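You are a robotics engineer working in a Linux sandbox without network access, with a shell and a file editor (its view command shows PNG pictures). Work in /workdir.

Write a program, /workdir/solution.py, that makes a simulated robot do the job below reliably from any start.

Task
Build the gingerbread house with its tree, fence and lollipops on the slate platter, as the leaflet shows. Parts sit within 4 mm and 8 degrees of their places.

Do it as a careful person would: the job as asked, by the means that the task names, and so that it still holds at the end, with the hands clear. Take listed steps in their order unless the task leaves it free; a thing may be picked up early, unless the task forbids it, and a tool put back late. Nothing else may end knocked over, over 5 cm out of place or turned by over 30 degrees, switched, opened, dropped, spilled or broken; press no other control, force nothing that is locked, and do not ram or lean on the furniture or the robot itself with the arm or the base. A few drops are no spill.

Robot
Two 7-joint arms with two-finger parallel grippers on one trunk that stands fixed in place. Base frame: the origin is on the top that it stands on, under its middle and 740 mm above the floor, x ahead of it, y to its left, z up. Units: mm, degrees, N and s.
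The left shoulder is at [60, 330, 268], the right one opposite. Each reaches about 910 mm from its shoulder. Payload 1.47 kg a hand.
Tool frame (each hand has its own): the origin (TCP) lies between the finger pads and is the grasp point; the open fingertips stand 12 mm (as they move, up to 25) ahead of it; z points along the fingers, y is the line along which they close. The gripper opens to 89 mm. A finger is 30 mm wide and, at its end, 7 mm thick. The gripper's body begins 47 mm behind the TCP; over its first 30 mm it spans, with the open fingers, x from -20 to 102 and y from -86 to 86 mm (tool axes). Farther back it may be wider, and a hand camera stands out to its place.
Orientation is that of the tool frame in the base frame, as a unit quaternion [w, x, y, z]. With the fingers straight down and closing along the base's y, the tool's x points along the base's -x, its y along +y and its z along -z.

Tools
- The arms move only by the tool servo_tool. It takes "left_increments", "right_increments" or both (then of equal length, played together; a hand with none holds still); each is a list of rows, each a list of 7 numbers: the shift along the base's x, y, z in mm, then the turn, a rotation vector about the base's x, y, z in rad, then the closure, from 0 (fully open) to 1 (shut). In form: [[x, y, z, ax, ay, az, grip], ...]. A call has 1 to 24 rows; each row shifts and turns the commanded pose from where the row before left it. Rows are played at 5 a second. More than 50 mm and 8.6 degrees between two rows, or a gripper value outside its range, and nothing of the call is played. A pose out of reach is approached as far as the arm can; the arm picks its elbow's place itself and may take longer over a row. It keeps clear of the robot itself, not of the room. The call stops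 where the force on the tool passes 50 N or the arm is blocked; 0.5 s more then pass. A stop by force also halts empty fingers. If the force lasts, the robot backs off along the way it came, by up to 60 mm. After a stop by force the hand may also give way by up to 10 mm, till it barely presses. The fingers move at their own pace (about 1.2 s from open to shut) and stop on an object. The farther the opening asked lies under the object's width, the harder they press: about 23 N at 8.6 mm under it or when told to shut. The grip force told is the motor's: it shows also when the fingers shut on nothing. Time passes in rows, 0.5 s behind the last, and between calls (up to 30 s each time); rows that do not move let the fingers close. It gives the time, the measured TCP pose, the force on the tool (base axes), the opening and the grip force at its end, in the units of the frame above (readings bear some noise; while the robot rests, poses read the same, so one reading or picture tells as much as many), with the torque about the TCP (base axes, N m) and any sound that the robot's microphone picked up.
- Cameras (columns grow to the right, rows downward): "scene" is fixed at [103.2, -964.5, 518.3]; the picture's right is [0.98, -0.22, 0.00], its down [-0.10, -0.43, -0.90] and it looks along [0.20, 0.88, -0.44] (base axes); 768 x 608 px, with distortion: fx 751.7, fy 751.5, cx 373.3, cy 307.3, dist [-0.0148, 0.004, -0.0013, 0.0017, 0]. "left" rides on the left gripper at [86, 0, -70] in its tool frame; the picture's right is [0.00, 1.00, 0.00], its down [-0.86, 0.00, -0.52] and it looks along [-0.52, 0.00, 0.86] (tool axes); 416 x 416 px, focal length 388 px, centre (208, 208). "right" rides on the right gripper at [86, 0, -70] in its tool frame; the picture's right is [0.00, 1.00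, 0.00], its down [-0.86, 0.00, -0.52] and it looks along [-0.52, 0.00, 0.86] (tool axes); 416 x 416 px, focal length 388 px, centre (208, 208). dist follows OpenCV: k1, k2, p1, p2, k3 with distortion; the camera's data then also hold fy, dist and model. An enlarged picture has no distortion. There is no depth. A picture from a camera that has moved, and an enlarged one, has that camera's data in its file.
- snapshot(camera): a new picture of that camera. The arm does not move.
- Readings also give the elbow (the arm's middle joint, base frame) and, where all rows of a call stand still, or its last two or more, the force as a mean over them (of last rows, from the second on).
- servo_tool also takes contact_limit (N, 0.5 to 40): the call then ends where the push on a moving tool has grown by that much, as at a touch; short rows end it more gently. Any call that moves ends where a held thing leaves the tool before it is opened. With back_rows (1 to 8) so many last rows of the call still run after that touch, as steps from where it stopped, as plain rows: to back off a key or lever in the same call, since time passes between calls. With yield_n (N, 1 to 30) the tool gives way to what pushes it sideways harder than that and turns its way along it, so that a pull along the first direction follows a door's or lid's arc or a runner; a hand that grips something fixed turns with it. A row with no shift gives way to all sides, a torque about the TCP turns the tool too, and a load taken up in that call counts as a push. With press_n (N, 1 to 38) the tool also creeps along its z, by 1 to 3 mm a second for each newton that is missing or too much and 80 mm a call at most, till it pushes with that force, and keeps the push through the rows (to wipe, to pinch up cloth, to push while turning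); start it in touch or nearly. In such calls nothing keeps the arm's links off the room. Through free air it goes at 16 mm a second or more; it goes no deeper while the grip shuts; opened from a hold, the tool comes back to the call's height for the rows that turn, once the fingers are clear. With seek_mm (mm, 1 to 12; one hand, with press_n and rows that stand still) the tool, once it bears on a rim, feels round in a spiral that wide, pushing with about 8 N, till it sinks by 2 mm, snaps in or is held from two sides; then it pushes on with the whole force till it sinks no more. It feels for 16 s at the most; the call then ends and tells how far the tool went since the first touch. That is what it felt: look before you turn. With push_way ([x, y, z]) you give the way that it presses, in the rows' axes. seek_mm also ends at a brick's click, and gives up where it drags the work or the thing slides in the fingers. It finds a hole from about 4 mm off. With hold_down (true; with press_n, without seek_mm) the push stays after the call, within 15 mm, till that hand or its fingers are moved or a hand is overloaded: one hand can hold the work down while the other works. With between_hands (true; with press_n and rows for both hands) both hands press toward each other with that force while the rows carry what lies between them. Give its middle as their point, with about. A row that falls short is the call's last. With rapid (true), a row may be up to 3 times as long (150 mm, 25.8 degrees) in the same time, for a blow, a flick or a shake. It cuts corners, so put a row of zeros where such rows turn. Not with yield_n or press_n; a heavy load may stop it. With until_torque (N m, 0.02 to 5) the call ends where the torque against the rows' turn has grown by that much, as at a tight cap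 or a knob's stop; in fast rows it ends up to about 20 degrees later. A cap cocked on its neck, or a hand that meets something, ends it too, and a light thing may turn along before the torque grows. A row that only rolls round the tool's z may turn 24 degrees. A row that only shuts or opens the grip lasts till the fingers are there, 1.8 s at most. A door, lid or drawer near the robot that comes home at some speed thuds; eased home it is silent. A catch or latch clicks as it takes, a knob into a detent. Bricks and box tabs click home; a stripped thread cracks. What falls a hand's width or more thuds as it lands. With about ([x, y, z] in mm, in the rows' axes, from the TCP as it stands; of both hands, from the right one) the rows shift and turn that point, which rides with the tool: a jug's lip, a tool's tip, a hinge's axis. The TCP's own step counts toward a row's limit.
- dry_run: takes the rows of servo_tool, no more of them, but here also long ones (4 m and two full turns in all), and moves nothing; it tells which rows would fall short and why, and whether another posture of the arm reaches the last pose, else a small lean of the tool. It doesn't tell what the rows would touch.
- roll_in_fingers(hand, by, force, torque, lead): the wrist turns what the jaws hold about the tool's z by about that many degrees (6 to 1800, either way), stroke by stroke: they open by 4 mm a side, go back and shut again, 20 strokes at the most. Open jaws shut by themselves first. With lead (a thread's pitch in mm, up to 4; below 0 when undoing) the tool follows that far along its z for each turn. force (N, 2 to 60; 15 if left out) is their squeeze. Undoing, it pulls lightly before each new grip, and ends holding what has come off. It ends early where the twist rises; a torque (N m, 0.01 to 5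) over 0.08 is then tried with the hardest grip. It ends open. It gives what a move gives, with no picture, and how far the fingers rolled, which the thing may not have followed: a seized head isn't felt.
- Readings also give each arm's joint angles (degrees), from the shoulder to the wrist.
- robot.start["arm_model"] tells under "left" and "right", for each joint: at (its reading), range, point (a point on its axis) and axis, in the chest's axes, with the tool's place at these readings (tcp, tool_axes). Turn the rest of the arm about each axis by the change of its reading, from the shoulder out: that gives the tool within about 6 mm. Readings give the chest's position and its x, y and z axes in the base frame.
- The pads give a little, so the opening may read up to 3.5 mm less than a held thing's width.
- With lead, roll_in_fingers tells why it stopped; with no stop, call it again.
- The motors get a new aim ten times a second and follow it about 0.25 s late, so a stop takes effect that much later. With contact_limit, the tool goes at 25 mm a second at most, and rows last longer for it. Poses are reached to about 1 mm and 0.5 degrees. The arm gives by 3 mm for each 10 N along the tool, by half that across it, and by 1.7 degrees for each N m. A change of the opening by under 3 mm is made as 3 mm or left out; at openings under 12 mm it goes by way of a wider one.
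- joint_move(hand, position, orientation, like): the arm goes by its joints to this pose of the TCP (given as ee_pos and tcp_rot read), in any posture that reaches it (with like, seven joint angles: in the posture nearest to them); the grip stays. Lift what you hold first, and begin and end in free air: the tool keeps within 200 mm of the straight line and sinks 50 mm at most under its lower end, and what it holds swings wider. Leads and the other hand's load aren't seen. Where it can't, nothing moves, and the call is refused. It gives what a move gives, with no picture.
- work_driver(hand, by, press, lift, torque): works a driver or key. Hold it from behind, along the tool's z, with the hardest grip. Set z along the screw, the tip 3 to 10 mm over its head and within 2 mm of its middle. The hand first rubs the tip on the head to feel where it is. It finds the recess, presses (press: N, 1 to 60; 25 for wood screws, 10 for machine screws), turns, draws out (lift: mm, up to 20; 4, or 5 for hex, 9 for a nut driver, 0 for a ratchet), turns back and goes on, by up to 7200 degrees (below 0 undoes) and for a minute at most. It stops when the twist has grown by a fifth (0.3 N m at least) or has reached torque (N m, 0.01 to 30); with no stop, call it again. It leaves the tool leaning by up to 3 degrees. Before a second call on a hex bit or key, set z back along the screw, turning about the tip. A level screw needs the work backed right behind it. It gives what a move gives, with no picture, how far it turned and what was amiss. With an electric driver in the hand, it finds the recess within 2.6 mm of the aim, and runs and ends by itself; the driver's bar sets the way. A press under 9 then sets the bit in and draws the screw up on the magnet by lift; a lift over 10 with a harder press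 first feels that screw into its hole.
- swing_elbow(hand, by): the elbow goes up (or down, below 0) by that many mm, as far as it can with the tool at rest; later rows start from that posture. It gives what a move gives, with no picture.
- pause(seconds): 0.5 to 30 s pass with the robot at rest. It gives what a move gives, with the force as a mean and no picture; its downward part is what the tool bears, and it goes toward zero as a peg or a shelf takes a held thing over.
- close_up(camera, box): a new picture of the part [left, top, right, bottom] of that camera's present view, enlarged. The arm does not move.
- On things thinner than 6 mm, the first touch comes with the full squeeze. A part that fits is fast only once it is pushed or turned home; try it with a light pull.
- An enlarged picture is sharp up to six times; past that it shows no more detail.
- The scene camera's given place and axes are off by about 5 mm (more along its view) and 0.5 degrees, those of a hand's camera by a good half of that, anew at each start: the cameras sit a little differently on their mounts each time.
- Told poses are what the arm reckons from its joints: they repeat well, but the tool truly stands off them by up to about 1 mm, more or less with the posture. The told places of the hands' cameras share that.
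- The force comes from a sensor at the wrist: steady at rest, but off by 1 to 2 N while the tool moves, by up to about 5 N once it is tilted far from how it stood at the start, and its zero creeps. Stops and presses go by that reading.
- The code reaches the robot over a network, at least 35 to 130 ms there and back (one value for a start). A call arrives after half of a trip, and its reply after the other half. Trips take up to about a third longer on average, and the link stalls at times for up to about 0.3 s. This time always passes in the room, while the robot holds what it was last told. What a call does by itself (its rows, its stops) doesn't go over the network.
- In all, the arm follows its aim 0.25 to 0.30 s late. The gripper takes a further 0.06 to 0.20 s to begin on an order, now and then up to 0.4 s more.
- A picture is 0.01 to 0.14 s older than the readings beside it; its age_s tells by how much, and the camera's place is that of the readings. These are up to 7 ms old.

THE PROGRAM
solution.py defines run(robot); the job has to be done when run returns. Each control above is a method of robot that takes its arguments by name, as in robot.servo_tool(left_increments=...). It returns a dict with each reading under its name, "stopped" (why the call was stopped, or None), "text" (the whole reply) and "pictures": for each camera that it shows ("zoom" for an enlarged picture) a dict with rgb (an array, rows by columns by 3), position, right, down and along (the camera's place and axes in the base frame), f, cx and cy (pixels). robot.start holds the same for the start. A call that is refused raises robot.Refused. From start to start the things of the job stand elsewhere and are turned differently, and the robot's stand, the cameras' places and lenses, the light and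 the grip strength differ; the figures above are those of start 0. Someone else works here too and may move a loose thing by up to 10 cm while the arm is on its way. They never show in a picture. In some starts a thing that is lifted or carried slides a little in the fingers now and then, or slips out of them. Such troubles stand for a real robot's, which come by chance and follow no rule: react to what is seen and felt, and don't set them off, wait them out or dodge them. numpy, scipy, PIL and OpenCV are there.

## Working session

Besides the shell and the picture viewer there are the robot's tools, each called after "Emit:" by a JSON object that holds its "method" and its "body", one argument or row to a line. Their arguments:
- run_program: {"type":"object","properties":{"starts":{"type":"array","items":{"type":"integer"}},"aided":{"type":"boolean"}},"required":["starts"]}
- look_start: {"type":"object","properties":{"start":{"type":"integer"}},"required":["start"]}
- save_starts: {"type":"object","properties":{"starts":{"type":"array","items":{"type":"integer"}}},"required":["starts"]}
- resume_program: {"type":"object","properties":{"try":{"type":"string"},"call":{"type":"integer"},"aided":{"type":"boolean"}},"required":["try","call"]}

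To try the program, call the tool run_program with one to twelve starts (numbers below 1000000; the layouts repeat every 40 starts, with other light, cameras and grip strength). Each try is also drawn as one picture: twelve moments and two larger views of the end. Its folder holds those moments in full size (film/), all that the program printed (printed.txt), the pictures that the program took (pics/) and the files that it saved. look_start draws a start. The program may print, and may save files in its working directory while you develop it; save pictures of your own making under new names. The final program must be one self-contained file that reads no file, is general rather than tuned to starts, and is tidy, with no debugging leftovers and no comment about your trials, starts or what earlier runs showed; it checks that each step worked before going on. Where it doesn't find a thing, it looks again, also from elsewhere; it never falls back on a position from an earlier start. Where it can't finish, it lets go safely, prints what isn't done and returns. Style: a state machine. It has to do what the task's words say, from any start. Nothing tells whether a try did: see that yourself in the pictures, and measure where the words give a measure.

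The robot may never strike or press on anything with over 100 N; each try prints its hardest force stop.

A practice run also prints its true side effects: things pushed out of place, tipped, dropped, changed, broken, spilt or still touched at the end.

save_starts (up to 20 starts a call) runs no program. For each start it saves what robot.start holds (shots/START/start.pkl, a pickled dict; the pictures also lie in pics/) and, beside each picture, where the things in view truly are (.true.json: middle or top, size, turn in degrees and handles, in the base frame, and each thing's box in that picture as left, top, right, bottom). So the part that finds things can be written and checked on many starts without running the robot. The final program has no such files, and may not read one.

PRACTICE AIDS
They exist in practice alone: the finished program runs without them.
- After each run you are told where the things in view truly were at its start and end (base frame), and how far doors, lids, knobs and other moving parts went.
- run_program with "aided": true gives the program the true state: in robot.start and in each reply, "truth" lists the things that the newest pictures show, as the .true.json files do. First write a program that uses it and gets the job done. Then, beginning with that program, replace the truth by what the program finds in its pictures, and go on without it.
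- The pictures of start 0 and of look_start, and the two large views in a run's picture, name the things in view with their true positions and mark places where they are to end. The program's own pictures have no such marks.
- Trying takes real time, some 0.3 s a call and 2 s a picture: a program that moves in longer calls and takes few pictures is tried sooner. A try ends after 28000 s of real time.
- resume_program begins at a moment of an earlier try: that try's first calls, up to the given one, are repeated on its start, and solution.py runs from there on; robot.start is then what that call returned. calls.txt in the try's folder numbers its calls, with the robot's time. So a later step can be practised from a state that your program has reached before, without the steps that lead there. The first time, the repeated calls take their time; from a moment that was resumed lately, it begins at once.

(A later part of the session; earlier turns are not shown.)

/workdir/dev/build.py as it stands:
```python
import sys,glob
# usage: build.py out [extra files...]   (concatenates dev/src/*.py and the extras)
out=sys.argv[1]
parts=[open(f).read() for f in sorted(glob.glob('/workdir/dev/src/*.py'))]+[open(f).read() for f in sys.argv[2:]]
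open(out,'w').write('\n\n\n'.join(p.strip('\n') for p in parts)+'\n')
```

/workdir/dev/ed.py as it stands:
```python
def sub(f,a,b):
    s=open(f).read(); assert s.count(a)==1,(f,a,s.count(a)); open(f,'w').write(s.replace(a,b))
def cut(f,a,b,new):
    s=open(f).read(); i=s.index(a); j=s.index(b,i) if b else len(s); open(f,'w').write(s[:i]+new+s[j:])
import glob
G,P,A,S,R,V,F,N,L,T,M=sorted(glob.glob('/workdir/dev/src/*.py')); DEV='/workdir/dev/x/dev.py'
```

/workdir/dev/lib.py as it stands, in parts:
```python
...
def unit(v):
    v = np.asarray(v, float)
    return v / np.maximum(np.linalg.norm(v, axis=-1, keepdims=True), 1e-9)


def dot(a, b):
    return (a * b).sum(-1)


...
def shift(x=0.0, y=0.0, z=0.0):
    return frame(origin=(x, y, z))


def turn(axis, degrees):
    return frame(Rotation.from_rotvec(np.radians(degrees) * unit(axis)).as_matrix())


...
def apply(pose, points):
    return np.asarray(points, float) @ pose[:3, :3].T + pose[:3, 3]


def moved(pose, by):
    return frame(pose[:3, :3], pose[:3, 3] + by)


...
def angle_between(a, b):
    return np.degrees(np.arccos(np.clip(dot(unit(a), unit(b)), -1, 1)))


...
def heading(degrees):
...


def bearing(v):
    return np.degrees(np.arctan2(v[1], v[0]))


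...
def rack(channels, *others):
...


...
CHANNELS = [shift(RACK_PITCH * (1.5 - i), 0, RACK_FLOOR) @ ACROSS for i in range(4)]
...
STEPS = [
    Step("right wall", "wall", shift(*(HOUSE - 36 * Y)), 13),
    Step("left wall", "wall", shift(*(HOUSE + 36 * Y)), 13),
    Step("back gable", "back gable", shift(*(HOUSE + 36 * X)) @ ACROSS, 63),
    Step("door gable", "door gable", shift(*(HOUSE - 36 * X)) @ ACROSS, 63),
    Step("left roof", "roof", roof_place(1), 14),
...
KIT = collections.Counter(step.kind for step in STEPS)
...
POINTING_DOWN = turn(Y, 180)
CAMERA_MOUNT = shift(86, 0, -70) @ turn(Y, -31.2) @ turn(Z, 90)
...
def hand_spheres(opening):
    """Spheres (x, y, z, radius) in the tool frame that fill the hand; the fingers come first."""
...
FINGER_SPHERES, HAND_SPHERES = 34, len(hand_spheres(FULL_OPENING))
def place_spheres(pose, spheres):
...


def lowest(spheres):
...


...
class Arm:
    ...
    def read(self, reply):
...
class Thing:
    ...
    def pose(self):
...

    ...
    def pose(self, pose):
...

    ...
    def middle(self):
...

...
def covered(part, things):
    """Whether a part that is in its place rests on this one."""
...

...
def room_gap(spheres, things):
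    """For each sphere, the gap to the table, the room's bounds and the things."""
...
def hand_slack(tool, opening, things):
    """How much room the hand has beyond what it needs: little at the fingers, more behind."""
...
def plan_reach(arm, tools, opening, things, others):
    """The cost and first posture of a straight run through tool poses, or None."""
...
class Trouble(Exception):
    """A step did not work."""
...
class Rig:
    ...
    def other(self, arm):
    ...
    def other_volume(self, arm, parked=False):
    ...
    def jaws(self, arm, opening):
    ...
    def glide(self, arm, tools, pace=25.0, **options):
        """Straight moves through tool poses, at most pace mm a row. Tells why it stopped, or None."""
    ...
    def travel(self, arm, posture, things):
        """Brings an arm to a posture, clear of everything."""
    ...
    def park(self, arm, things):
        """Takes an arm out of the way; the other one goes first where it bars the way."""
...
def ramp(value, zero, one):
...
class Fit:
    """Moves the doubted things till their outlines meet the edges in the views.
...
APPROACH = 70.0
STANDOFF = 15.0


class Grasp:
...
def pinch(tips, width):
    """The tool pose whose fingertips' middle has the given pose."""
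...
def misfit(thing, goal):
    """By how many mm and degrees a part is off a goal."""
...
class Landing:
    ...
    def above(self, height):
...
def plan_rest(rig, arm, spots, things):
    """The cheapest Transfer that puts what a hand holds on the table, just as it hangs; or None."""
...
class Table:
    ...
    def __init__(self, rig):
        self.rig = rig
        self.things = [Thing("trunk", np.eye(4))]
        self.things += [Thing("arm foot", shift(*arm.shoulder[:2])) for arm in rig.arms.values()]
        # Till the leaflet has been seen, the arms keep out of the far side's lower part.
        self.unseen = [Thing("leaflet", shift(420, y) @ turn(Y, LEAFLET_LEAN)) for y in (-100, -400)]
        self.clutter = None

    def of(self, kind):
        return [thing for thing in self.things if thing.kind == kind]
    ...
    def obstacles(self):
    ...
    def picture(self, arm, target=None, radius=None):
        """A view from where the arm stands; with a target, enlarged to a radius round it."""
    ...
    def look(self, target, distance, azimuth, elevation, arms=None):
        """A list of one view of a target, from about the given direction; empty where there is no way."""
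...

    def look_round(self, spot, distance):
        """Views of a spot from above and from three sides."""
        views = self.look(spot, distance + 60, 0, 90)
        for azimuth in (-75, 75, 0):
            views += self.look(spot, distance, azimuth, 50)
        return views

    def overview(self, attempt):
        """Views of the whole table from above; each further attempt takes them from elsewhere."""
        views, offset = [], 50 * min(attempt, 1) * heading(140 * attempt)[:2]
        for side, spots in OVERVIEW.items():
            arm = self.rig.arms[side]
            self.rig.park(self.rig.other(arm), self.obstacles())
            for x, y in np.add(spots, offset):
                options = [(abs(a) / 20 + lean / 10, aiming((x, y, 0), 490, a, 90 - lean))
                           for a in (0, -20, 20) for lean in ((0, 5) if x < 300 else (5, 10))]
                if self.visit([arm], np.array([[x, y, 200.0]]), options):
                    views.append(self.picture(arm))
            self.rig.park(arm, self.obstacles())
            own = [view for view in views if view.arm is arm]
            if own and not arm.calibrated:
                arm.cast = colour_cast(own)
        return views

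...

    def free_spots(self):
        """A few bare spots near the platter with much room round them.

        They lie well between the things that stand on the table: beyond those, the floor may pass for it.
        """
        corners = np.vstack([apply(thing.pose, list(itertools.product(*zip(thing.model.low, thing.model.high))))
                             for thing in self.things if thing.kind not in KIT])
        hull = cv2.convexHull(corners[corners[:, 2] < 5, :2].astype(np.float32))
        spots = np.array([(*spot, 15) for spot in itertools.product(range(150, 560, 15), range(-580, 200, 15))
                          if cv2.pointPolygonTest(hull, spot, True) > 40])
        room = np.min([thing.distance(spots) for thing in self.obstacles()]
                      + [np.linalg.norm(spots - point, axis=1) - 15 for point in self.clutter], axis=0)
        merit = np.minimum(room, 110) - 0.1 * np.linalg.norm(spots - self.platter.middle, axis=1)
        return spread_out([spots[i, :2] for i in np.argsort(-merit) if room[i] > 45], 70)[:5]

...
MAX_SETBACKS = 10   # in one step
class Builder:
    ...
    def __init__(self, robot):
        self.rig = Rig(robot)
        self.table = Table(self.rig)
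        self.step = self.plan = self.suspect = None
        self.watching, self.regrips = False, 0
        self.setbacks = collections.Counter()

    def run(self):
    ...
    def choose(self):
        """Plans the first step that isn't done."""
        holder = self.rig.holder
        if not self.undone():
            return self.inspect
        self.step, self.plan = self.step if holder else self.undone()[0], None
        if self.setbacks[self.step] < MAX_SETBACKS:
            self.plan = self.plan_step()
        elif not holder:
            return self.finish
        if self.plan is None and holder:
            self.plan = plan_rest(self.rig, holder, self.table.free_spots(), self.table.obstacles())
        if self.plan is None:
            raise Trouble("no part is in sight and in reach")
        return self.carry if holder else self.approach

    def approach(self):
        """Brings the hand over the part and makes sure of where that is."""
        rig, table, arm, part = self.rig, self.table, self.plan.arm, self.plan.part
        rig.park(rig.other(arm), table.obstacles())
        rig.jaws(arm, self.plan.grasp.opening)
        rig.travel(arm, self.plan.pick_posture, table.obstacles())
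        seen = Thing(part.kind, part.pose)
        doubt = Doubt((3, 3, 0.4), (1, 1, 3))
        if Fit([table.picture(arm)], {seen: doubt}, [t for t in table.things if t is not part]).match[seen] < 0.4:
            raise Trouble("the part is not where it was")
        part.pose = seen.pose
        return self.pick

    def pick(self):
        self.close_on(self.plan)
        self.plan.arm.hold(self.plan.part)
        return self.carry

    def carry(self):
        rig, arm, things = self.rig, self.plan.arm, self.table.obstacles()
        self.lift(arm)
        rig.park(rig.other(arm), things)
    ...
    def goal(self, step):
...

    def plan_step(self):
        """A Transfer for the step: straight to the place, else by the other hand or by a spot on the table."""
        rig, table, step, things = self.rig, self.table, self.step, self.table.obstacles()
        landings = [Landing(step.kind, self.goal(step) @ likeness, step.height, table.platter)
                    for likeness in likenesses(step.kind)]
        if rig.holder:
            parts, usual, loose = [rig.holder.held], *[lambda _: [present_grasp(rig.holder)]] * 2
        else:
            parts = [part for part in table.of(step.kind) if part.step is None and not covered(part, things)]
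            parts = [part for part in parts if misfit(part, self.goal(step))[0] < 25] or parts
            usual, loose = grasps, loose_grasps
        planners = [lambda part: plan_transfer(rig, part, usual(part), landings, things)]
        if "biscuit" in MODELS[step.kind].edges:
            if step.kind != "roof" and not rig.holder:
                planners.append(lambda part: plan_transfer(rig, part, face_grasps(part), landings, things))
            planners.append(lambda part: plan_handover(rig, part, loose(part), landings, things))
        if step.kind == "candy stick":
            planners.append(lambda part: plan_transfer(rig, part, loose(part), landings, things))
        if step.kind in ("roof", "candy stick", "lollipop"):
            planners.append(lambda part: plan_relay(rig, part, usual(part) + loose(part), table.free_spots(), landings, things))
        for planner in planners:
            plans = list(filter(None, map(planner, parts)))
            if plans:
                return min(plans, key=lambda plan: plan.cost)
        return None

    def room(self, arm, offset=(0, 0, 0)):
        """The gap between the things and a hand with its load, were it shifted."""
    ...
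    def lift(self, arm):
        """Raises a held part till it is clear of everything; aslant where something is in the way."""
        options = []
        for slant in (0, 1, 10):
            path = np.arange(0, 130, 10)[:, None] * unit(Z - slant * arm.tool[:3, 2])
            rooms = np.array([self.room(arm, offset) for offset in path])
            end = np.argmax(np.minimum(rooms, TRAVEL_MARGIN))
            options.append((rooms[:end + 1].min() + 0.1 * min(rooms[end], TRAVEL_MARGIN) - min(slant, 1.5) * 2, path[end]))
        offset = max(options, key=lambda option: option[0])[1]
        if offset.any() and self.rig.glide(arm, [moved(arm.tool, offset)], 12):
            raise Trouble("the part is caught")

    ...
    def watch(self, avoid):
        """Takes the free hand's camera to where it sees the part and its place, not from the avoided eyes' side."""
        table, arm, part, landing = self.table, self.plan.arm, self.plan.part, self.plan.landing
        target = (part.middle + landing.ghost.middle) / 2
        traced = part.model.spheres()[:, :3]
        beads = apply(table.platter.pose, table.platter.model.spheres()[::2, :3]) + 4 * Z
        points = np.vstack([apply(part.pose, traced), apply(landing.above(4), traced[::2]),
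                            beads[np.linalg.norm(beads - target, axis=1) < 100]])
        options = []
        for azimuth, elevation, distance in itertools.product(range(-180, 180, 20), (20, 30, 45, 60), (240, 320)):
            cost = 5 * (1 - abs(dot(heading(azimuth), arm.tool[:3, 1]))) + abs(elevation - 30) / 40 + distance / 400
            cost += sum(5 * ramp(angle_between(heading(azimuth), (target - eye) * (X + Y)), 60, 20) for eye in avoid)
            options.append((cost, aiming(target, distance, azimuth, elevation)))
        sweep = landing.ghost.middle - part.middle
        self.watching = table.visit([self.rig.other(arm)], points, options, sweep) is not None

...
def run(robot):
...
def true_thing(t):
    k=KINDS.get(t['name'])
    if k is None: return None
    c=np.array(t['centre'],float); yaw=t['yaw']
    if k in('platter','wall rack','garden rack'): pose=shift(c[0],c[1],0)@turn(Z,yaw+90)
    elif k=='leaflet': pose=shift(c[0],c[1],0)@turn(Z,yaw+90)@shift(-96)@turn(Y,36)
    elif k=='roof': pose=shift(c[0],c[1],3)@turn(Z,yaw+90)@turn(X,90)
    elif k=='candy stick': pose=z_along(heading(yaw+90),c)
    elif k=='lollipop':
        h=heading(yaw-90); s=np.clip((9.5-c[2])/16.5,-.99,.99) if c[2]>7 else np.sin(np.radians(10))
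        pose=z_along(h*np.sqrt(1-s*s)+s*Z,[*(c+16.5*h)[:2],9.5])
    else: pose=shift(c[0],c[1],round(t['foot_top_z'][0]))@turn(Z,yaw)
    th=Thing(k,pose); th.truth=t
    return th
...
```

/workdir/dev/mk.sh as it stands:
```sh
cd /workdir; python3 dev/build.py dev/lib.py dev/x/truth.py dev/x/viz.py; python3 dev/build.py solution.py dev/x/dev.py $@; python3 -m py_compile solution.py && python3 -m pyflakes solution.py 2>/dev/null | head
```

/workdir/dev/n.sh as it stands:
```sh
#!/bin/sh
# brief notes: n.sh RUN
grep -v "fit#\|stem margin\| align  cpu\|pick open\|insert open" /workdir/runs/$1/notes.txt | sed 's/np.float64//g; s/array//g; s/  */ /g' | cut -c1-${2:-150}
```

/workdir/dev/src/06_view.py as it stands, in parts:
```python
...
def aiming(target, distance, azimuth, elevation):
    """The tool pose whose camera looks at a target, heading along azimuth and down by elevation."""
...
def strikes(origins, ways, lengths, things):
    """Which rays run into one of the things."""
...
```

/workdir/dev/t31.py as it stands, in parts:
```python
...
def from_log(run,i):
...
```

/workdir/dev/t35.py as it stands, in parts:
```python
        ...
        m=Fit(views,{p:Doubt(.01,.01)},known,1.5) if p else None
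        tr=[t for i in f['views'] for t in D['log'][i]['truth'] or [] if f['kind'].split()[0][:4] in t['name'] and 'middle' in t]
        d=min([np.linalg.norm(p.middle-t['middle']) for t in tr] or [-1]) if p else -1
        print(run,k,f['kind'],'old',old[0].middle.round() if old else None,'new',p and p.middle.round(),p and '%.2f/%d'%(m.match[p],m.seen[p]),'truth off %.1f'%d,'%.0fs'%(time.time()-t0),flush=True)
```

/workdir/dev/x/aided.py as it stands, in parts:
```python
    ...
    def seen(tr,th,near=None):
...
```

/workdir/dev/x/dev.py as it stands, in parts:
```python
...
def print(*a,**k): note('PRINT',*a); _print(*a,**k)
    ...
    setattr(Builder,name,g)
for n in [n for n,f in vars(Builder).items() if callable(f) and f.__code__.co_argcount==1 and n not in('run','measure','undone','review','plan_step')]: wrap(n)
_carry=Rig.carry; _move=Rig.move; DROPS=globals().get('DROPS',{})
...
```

View /workdir/dev/m1.png

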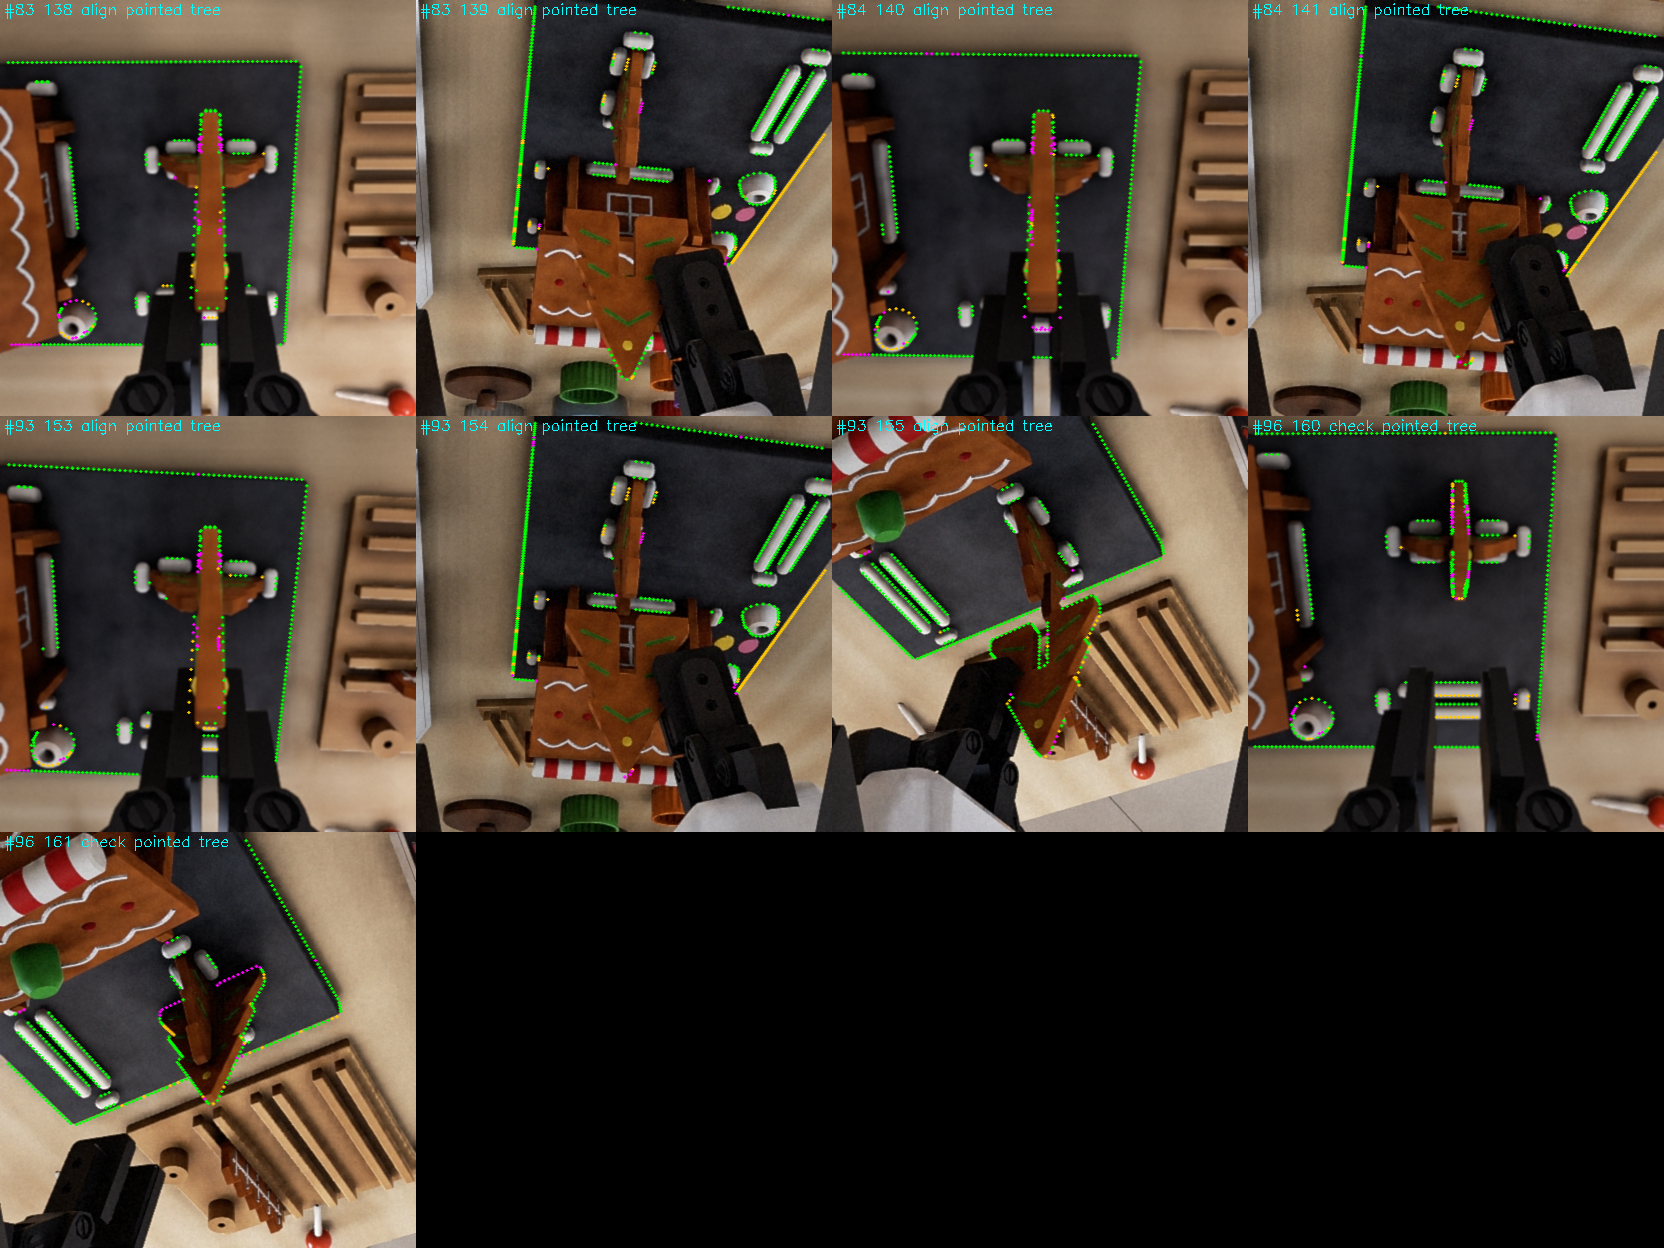

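```bash
cd /workdir/dev && cat > e3.py <<'E'
from ed import *
open(L,'a').write('''

def plan_nudge(rig, part, things, inland):
    """An arm, its first posture and the ends of a level push by shut fingers that gives a part more room; or None.

    The part is to ram nothing, nor to get nearer to the table's edge: inland tells how far a point is from that.
    """
    rest, options = [t for t in things if t is not part], []
    spheres, fingers = place_spheres(part.pose, part.model.spheres()), hand_spheres(0)[:FINGER_SPHERES]
    for degrees in bearing(np.cross(Z, part.pose[:3, 1])) + np.arange(0, 360, 15):
        way = heading(degrees)
        rooms = room_gap(spheres + np.outer(np.linspace(0, NUDGE, 16), (*way, 0))[:, None] + (0, 0, 1, 0), rest)
        rammed = rooms[1:].min() < min(rooms[0].min(), 0) - 2
        if rammed or inland(part.middle + NUDGE * way) < min(inland(part.middle), 10):
            continue
        gain = np.diff(np.minimum(rooms[[0, -1]], 30).mean(1))[0]
        for aside, height, yaw in itertools.product((0, -9, 9, -18, 18), (1.5, 11, 20), range(0, 360, 90)):
            tips = shift(*part.middle[:2], lowest(spheres) + height) @ turn(Z, degrees) @ shift(y=aside) @ turn(Z, yaw)
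            tool = pinch(tips @ POINTING_DOWN, 0)
            backs = np.arange(90, 0, -3)
            gaps = part.distance(apply(tool, fingers[:, :3]) - backs[:, None, None] * way) - fingers[:, 3]
            if gaps.min() < -1.5:
                back = backs[np.argmax(gaps.min(1) < 0)]
                options.append((abs(aside) / 10 + height / 20 - gain / 2, [moved(tool, (d - back) * way) for d in (-10, NUDGE)]))
    for _, (start, end) in sorted(options, key=lambda option: option[0]):
        if min(hand_slack(start, 0, things)) > 1:
            plans = [(plan_reach(arm, [moved(start, APPROACH * Z), start, end], 0, rest, rig.other_volume(arm, True)), arm)
                     for arm in rig.arms.values()]
            if any(plan for plan, _ in plans):
                (_, posture), arm = min((pair for pair in plans if pair[0]), key=lambda pair: pair[0][0])
                return arm, posture, start, end
    return None
''')
sub(L,"STANDOFF = 15.0\n","STANDOFF = 15.0\nNUDGE = 45.0\n")
cut(T,"    def free_spots","        room = np.min",'''    def inland(self, point):
        """How far a point lies within the ring of things that stand on the table: beyond it, the floor may begin."""
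        corners = np.vstack([apply(thing.pose, list(itertools.product(*zip(thing.model.low, thing.model.high))))
                             for thing in self.things if thing.kind not in KIT])
        ring = cv2.convexHull(corners[corners[:, 2] < 5, :2].astype(np.float32))
        return cv2.pointPolygonTest(ring, (float(point[0]), float(point[1])), True)

    def free_spots(self):
        """A few bare spots near the platter with much room round them."""
        spots = np.array([(*spot, 15) for spot in itertools.product(range(150, 560, 15), range(-580, 200, 15))
                          if self.inland(spot) > 40])
''')
cut(T,"    def look_round","    def overview",'''    def look_round(self, spot, distance):
        """Views of a spot from above and from three sides; other sides each time."""
        views, azimuths = self.look(spot, distance + 60, 0, 90), next(self.sides)
        for azimuth in azimuths:
            views += self.look(spot, distance, azimuth, 50)
        return views

''')
sub(T,"        self.clutter = None\n","        self.clutter = None\n        self.sides = itertools.cycle([(-65, 65, 0), (-100, 35, -30), (100, -35, 30)])\n")
sub(M,"        self.watching, self.regrips = False, 0\n        self.setbacks","        self.watching, self.regrips, self.fumbles = False, 0, 0\n        self.setbacks")
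cut(M,"        if self.setbacks[self.step] < MAX_SETBACKS:\n            self.plan","    def approach",'''        if self.setbacks[self.step] < MAX_SETBACKS:
            self.plan = self.plan_step() if self.fumbles < 2 else None
        elif not holder:
            return self.finish
        if self.plan is None and holder:
            self.plan = plan_rest(self.rig, holder, self.table.free_spots(), self.table.obstacles())
            if self.plan is None:
                raise Trouble("there is no way to put the part down")
        if self.plan is None:
            return self.nudge
        return self.carry if holder else self.approach

    def nudge(self):
        """Pushes a part that the fingers can't take to where they have more room."""
        rig, table, things = self.rig, self.table, self.table.obstacles()
        self.fumbles = 0
        for part in self.candidates():
            self.suspect, plan = part.middle, plan_nudge(rig, part, things, table.inland)
            if plan:
                arm, posture, start, end = plan
                rig.park(rig.other(arm), things)
                rig.jaws(arm, 0)
                rig.travel(arm, posture, things)
                if not rig.glide(arm, [start], 4, contact_limit=4):
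                    rig.glide(arm, [end], 4, contact_limit=5)
                rig.glide(arm, [moved(arm.tool, 4 * unit((start - end)[:3, 3])), moved(arm.tool, 2 * APPROACH * Z)], 12)
                table.things.remove(part)
                raise Trouble("the part had to be nudged")
        raise Trouble("no part is in sight and in reach")

''')
sub(M,'''        if Fit([table.picture(arm)], {seen: doubt}, [t for t in table.things if t is not part]).match[seen] < 0.4:
            raise Trouble("the part is not where it was")
        part.pose = seen.pose
        return self.pick

    def pick(self):
''','''        fit = Fit([table.picture(arm)], {seen: doubt}, [t for t in table.things if t is not part])
        if fit.match[seen] > 0.4:
            part.pose = seen.pose
        elif fit.seen[seen] > 30:
            raise Trouble("the part is not where it was")
        return self.pick

    def pick(self):
        self.fumbles += 1
''')
sub(M,'''        self.watching, self.regrips = False, 0
        if self.plan.then''','''        self.watching, self.regrips, self.fumbles = False, 0, 0
        if self.plan.then''')
sub(M,"self.plan = self.plan_step() if self.fumbles < 2 else None","self.plan = self.plan_step() if holder or self.fumbles < 2 else None")
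sub(M,'''            parts = [part for part in table.of(step.kind) if part.step is None and not covered(part, things)]
            parts = [part for part in parts if misfit(part, self.goal(step))[0] < 25] or parts
            usual, loose = grasps, loose_grasps
''','''            parts, usual, loose = self.candidates(), grasps, loose_grasps
''')
sub(M,'''    def plan_step(self):''','''    def candidates(self):
        """The loose parts that would do for the step; only those at its place, if there are any."""
        parts = [part for part in self.table.of(self.step.kind) if part.step is None and not covered(part, self.table.things)]
        return [part for part in parts if misfit(part, self.goal(self.step))[0] < 25] or parts

    def plan_step(self):''')
cut(M,"        options = []\n        for azimuth, elevation, distance","        sweep = ",'''        alike = [thing for thing in table.parts() if all("biscuit" in t.model.edges for t in (thing, part))]
        options = []
        for azimuth, elevation, distance in itertools.product(range(-180, 180, 20), (20, 30, 45, 60), (240, 320)):
            tool = aiming(target, distance, azimuth, elevation)
            blending = strikes(rim, unit(rim - (tool @ CAMERA_MOUNT)[:3, 3]), 300, alike).mean()
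            cost = 5 * (1 - abs(dot(heading(azimuth), arm.tool[:3, 1]))) + 6 * blending + abs(elevation - 30) / 40 + distance / 400
            cost += sum(5 * ramp(angle_between(heading(azimuth), (target - eye) * (X + Y)), 60, 20) for eye in avoid)
            options.append((cost, tool))
''')
sub(M,'''        points = np.vstack([apply(part.pose, traced), apply(landing.above(4), traced[::2]),
                            beads''','''        rim = apply(landing.above(landing.height), traced)
        points = np.vstack([rim, apply(landing.above(4), traced[::2]), beads''')
s=open(DEV).read().replace("'middle' in t","'centre' in t").replace("t['middle']","t['centre']").replace("'review','plan_step'","'review','plan_step','candidates'"); open(DEV,'w').write(s)
E
python3 e3.py && sh mk.sh && sed -n '/^def aiming/,/^def plan_view/p' src/06_view.py && cat > t36.py <<'E'
from t31 import *
np.set_printoptions(precision=1,suppress=True,linewidth=200)
B,D=from_log('037_start0',82); T=B.table; part=B.candidates()[0]
def show():
    t0=time.time(); p=plan_nudge(B.rig,part,T.obstacles(),T.inland); print(part.kind,part.middle,p and (p[0].side,p[2][:3,3],p[3][:3,3],p[2][:3,1]),'%.0fs'%(time.time()-t0))
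show()
B,D=from_log('037_start0',14); T=B.table; rack=T.of('wall rack')[0]; print(rack.pose[:3,3])
for w,ch,ang in ((0,3,33),(0,3,-33),(1,2,33),(1,2,-33)):
    B,D=from_log('037_start0',14); T=B.table; B.step=STEPS[0]
    ws=sorted(T.of('wall'),key=lambda t:t.middle[0]); part=ws[w]
    part.pose=rack.pose@shift(0,0,10)@CHANNELS[ch]@turn(X,ang*0.95)
    print(room_gap(place_spheres(part.pose,part.model.spheres()),[t for t in T.things if t is not part]).min())
    B.candidates=lambda:[part]; t0=time.time(); p=B.plan_step(); print('plan',p and (p.cost,p.then is not None),'%.0fs'%(time.time()-t0)); show()
E
python3 t36.py
```

```text
def aiming(target, distance, azimuth, elevation):
    """The tool pose whose camera looks at a target, heading along azimuth and down by elevation."""
    looking_ahead = frame(np.column_stack([Y, Z, X]))
    camera = shift(*target) @ turn(Z, azimuth) @ turn(Y, elevation) @ shift(-distance) @ looking_ahead
    return camera @ inverse(CAMERA_MOUNT)


class View:
    """A picture, the pose of its camera and the parts of the robot that may hide things in it."""

    def __init__(self, picture, arm, arms):
        self.rgb = cv2.GaussianBlur(picture["rgb"].astype(np.float32), (0, 0), 0.5)
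        self.f, self.centre = picture["f"], np.array([picture["cx"], picture["cy"]]) - 0.5
        self.arm = arm
        self.robot = np.vstack([a.volume(hand_spheres(a.opening)[FINGER_SPHERES:]) for a in arms])
        self.fingers = [finger for a in arms for finger in fingers(a.tool, a.opening)]
        self.told = camera_pose(picture)
        self.pose = self.told @ arm.correction

    def shades(self):
        return shades(self.rgb, self.arm.cast)

    def table(self):
        """The shade of the bare table."""
        return np.array([np.median(self.shades[0, ::4, ::4]), *TABLE_TINT])

    def project(self, points):
        p = apply(inverse(self.pose), points)
        return self.centre + self.f * p[..., :2] / np.maximum(p[..., 2:], 1.0)

    def colours(self, points):
        """The picture's colours at points, given in rows and columns."""
        return cv2.remap(self.rgb, self.project(points).astype(np.float32), None, cv2.INTER_LINEAR,
                         borderMode=cv2.BORDER_REPLICATE)

    def frames(self, pixels, border=3):
        return ((pixels > border) & (pixels < PICTURE_SIZE - 1 - border)).all(-1)


def strikes(origins, ways, lengths, things):
    """Which rays run into one of the things."""
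    struck = np.zeros(len(origins), bool)
    for thing in things:
        p, d = apply(inverse(thing.pose), origins), ways @ thing.pose[:3, :3]
        ends = (np.array([thing.model.low, thing.model.high])[:, None] - p) / np.where(np.abs(d) < 1e-6, 1e-6, d)
        first, last = np.maximum(ends.min(0).max(1), 1.0), np.minimum(ends.max(0).min(1), lengths)
        rays = np.flatnonzero((first < last) & ~struck)
        if len(rays):
            t = np.linspace(first[rays], last[rays], min(int((last - first)[rays].max() / 2.5) + 3, 40))
            struck[rays] = (thing.model.distance(p[rays] + t[..., None] * d[rays]) < -0.45).any(0)
    return struck


def hidden(eye, points, things, robot):
    """Which points the things or the robot's spheres hide from an eye."""
    ways, lengths = unit(eye - points), np.linalg.norm(eye - points, axis=1)
    robot = robot[np.linalg.norm(robot[:, :3] - eye, axis=1) > robot[:, 3] + 5]
    offsets = robot[:, :3] - points[:, None]
    along = np.clip(dot(offsets, ways[:, None]), 0, lengths[:, None])
    behind = (np.linalg.norm(offsets - along[..., None] * ways[:, None], axis=-1) < robot[:, 3]).any(1)
    return behind | strikes(points, ways, lengths, things)


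def plan_view(arm, points, options, things, others, screens):
forked tree [ 403.3 -333.4   32. ] ('right', array([ 403. , -287.4,   48.6]), array([ 403.4, -342.4,   48.6]), array([1., 0., 0.])) 0s
[418.4 111.3  -0. ]
0.9369224594503944
plan None 1s
wall [376.2 115.9  41.9] ('right', array([369.5,  41. ,  43. ]), array([361.1,  95.4,  43. ]), array([-1. , -0.2,  0. ])) 1s
1.0190735950911398
plan (np.float64(0.535765120780731), False) 0s
wall [347.2 119.1  41.9] ('right', array([372.1, 116.3,  52. ]), array([317.4, 122.4,  52. ]), array([ 1. , -0.1,  0. ])) 0s
0.9369224594503944
plan None 1s
wall [414.  111.7  41.9] ('right', array([406.8,  39.8,  52.4]), array([398.4,  94.2,  52.4]), array([ 0.2, -1. ,  0. ])) 1s
1.019073595091195
plan (np.float64(7.224402639331101), False) 1s
wall [385.  114.9  41.9] ('right', array([370.9, 191.7,  61. ]), array([393. , 141.4,  61. ]), array([0.9, 0.4, 0. ])) 1s
```

```bash
cd /workdir/dev && grep -n "" ../runs/037_start0/calls.txt | awk '$2>=538 && $2<=560' | head -12; cat > x/exp14.py <<'E'
RESUME=('037_start0',82)
def experiment(B):
    B.survey=B.choose; B.fumbles=2; B.run()
E
sh mk.sh dev/x/exp14.py; cd ..; python3 -c "import solution"
```

```text
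316:316 538.8 s joint_move
317:317 540.6 s joint_move
318:318 541.9 s pause
319:319 542.0 s snapshot
320:320 550.8 s joint_move
321:321 553.4 s joint_move
322:322 555.0 s servo_tool
323:323 558.0 s joint_move
324:324 559.4 s pause
325:325 559.4 s snapshot
```

Emit:
{"method": "resume_program", "body": {
  "try": "037_start0",
  "call": 319,
  "aided": true
}}

```text
start 0: the program ran to its end; ended at 1053 s after 320 calls; force stops 0; side effects: none; picture: runs/038_start0/film.png
truly, at the start (base frame, mm): slate platter middle [383.0, -109.0, 12.0], turned -90.0 degrees; gingerbread side wall middle [360.0, 117.0, 36.0], turned -96.0 degrees; gingerbread side wall middle [398.0, 113.0, 36.0], turned -96.0 degrees; gingerbread door gable middle [435.0, 108.0, 52.0], turned -96.0 degrees; gingerbread back gable middle [473.0, 104.0, 52.0], turned -96.0 degrees; gingerbread roof panel middle [109.0, 56.0, 11.0], turned -175.0 degrees; gingerbread roof panel middle [233.0, -358.0, 11.0], turned 91.0 degrees; striped candy stick middle [215.0, -131.0, 12.0], turned -21.0 degrees; forked tree biscuit middle [424.0, -332.0, 37.0], turned -90.0 degrees; pointed tree biscuit middle [462.0, -332.0, 45.0], turned -90.0 degrees; fence biscuit middle [386.0, -332.0, 26.0], turned -90.0 degrees; orange lollipop middle [489.0, -454.0, 6.0], turned 160.0 degrees; orange lollipop middle [217.0, -240.0, 6.0], turned 144.0 degrees; gingerbread leaflet middle [626.0, -91.0, 133.0], turned -86.0 degrees; wall biscuit holder middle [416.0, 110.0, 9.0], turned -96.0 degrees; stick rest middle [215.0, -131.0, 6.0], turned -111.0 degrees
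truly, at the end (base frame, mm): slate platter middle [383.0, -109.0, 12.0], turned -90.0 degrees; gingerbread side wall middle [402.0, -100.0, 40.0], turned 179.0 degrees; gingerbread side wall middle [402.0, -28.0, 40.0], turned 179.0 degrees; gingerbread door gable middle [366.0, -64.0, 56.0], turned -90.0 degrees; gingerbread back gable middle [438.0, -64.0, 56.0], turned -90.0 degrees; gingerbread roof panel middle [401.0, -32.0, 90.0], turned 89.0 degrees; gingerbread roof panel middle [402.0, -96.0, 90.0], turned 89.0 degrees; striped candy stick middle [401.0, -64.0, 107.0], turned -91.0 degrees; forked tree biscuit middle [418.0, -187.0, 41.0], turned -89.0 degrees; pointed tree biscuit middle [418.0, -188.0, 49.0], turned 0.0 degrees; fence biscuit middle [331.0, -183.0, 30.0], turned -90.0 degrees; orange lollipop middle [319.0, -24.0, 38.0], turned 21.0 degrees; orange lollipop middle [320.0, -104.0, 38.0], turned 157.0 degrees; green biscuit cutter middle [380.0, 330.0, 16.0], turned 25.0 degrees; stoneware crock middle [360.0, 465.0, 22.0], turned -90.0 degrees; purple biscuit cutter middle [260.0, 350.0, 16.0], turned -90.0 degrees
forked tree: the part had to be nudged
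right lollipop: the part is no longer in its place
The house is built.
```

```bash
cd /workdir; dev/n.sh 038_start0; grep "fit#" runs/038_start0/notes.txt | grep "lolli" | tail -12 | cut -c1-140
```

```text
 7 563 PRINT forked tree: the part had to be nudged
 20 584 fallen#3 forked tree (([ 402.1, -381.8, 30.5]), ([ 0.5, -0. , 0.9]), ([-0.9, -0. , 0.5])) cpu 2
 20 584 TRUTH off 222 stick rest [215.0, -131.0, 6.0] tilt 0
 20 584 == forked tree right cost 4.0 width 6 
 32 613 low carry n 29 fall mean 49 max 65 astray 30
 55 638 check misfit 0.7 0.8 cpu 0
 55 638 == pointed tree right cost 1.4 width 6 
 68 664 low carry n 19 fall mean 50 max 93 astray 45
 91 696 check misfit 0.8 0.4 cpu 0
 91 696 == fence right cost 0.7 width 6 
 102 714 low carry n 11 fall mean 44 max 46 astray 27
 123 739 check misfit 0.4 0.6 cpu 0
 123 739 == left lollipop right cost 1.7 width 19 
 137 771 low carry n 41 fall mean 44 max 68 astray 52
 161 800 check misfit 7.1 10.6 TRUE tilt [10, 80] cpu 0
 174 817 check misfit 4.8 7.1 TRUE tilt [10, 80] cpu 0
 188 835 check misfit 3.1 4.4 TRUE tilt [3, 80] cpu 0
 188 835 == right lollipop left cost 2.2 width 19 
 202 860 low carry n 17 fall mean 30 max 47 astray 39
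 226 888 check misfit 3.1 4.1 TRUE tilt [3, 4] cpu 0
 238 911 TRUTH off 221 stick rest [215.0, -131.0, 6.0] tilt 0
 238 911 PRINT right lollipop: the part is no longer in its place
 252 942 TRUTH off 222 stick rest [215.0, -131.0, 6.0] tilt 0
 252 942 == right lollipop left cost 1.8 width 19 
 264 964 low carry n 6 fall mean 51 max 52 astray 4
 288 993 check misfit 6.9 10.0 TRUE tilt [3, 10] cpu 0
 301 1010 check misfit 2.1 2.7 TRUE tilt [3, 3] cpu 0
 316 1042 TRUTH off 221 stick rest [215.0, -131.0, 6.0] tilt 0
 316 1042 inspect cpu 10
 320 1053 PRINT The house is built.
 217  878    fit#29 [49, 50] P m0.81/275 [-0. -0.] | lollipo m0.53/76 [0.5 0.  0.7] [-0.  0.  0.] 
 226  888    fit#30 [51, 52] P m0.88/500 [0.  0.3] | lollipo m0.91/114 [ 0.1 -1.5  0.5] [4.  0.3 0. ] 
 238  911    fit#36 [53, 54, 55, 56] lollipo m0.85/227 [ 0.2 -0.5  0. ] [1.5 0.4 0. ] misfit 4.0 5.6
 238  911    fit#37 [53, 54, 55, 56] lollipo m0.96/232 [0.3 0.5 0.1] [-1.3  1.  -0. ] misfit 2.1 2.8
 258  954    fit#42 [61] lollipo m0.75/78 [0.3 0.6 0. ] [-0.3  0.   0. ] 
 269  970    fit#43 [62, 63] P m0.89/307 [-0.9  0.3] | lollipo m0.80/56 [ 1.1  0.1 -1.5] [ 0. -0.  0.] 
 274  975    fit#44 [64, 65] P m0.90/321 [-0.   0.2] | lollipo m0.62/57 [-0.1  0.2  0.9] [-0. -0. -0.] 
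 279  982    fit#45 [66, 67] P m0.89/311 [-0.1  0. ] | lollipo m0.70/54 [-0.1 -0.4 -0.7] [-0.  0.  0.] 
 288  993    fit#46 [68, 69] P m0.91/387 [ 0.4 -0.4] | lollipo m0.90/112 [-2.2  2.9  0.1] [-8.  -6.1 -0. ] 
 301 1010    fit#47 [70, 71] P m0.92/398 [-0.2  0.2] | lollipo m0.89/114 [ 0.5 -0.8  0.4] [2.3 1.3 0. ] 
 316 1042    fit#53 [72, 73, 74, 75] lollipo m0.79/232 [0.2 0.3 0.1] [-1.   0.6 -0. ] misfit 2.4 3.3
 316 1042    fit#54 [72, 73, 74, 75] lollipo m0.79/226 [-0.1  0.1  0.3] [-0.2 -0.2 -0. ] misfit 2.0 2.4
```

```bash
cd /workdir/dev; wc -l src/*; cat mk.sh; cat x/exp13.py; cat n.sh; ls ../runs | tail -20
```

```text
   101 src/01_geom.py
   248 src/02_parts.py
   207 src/03_arm.py
   197 src/04_scene.py
   143 src/05_rig.py
    98 src/06_view.py
   244 src/07_fit.py
   258 src/08_find.py
   300 src/09_plan.py
   240 src/10_stock.py
   394 src/11_machine.py
  2430 total
cd /workdir; python3 dev/build.py dev/lib.py dev/x/truth.py dev/x/viz.py; python3 dev/build.py solution.py dev/x/dev.py $@; python3 -m py_compile solution.py && python3 -m pyflakes solution.py 2>/dev/null | head
def experiment(B):
    rng=np.random.default_rng(int(abs(sum(B.rig.robot.start['left_ee_pos']))*10)+SEED)
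    DROPS.update({s.name:rng.uniform(0,0.85) for s in STEPS if rng.uniform()<0.4})
    note('DROPS',DROPS); B.run()
SEED=0
#!/bin/sh
# brief notes: n.sh RUN
grep -v "fit#\|stem margin\| align  cpu\|pick open\|insert open" /workdir/runs/$1/notes.txt | sed 's/np.float64//g; s/array//g; s/  */ /g' | cut -c1-${2:-150}
026_start4
027_start4
028_start4
029_start4
030_start4
031_start4
032_start16
032_start2
032_start22
032_start29
034_start29
035_start29
036_start16
036_start2
036_start22
036_start29
037_start0
037_start1
037_start4
038_start0
```

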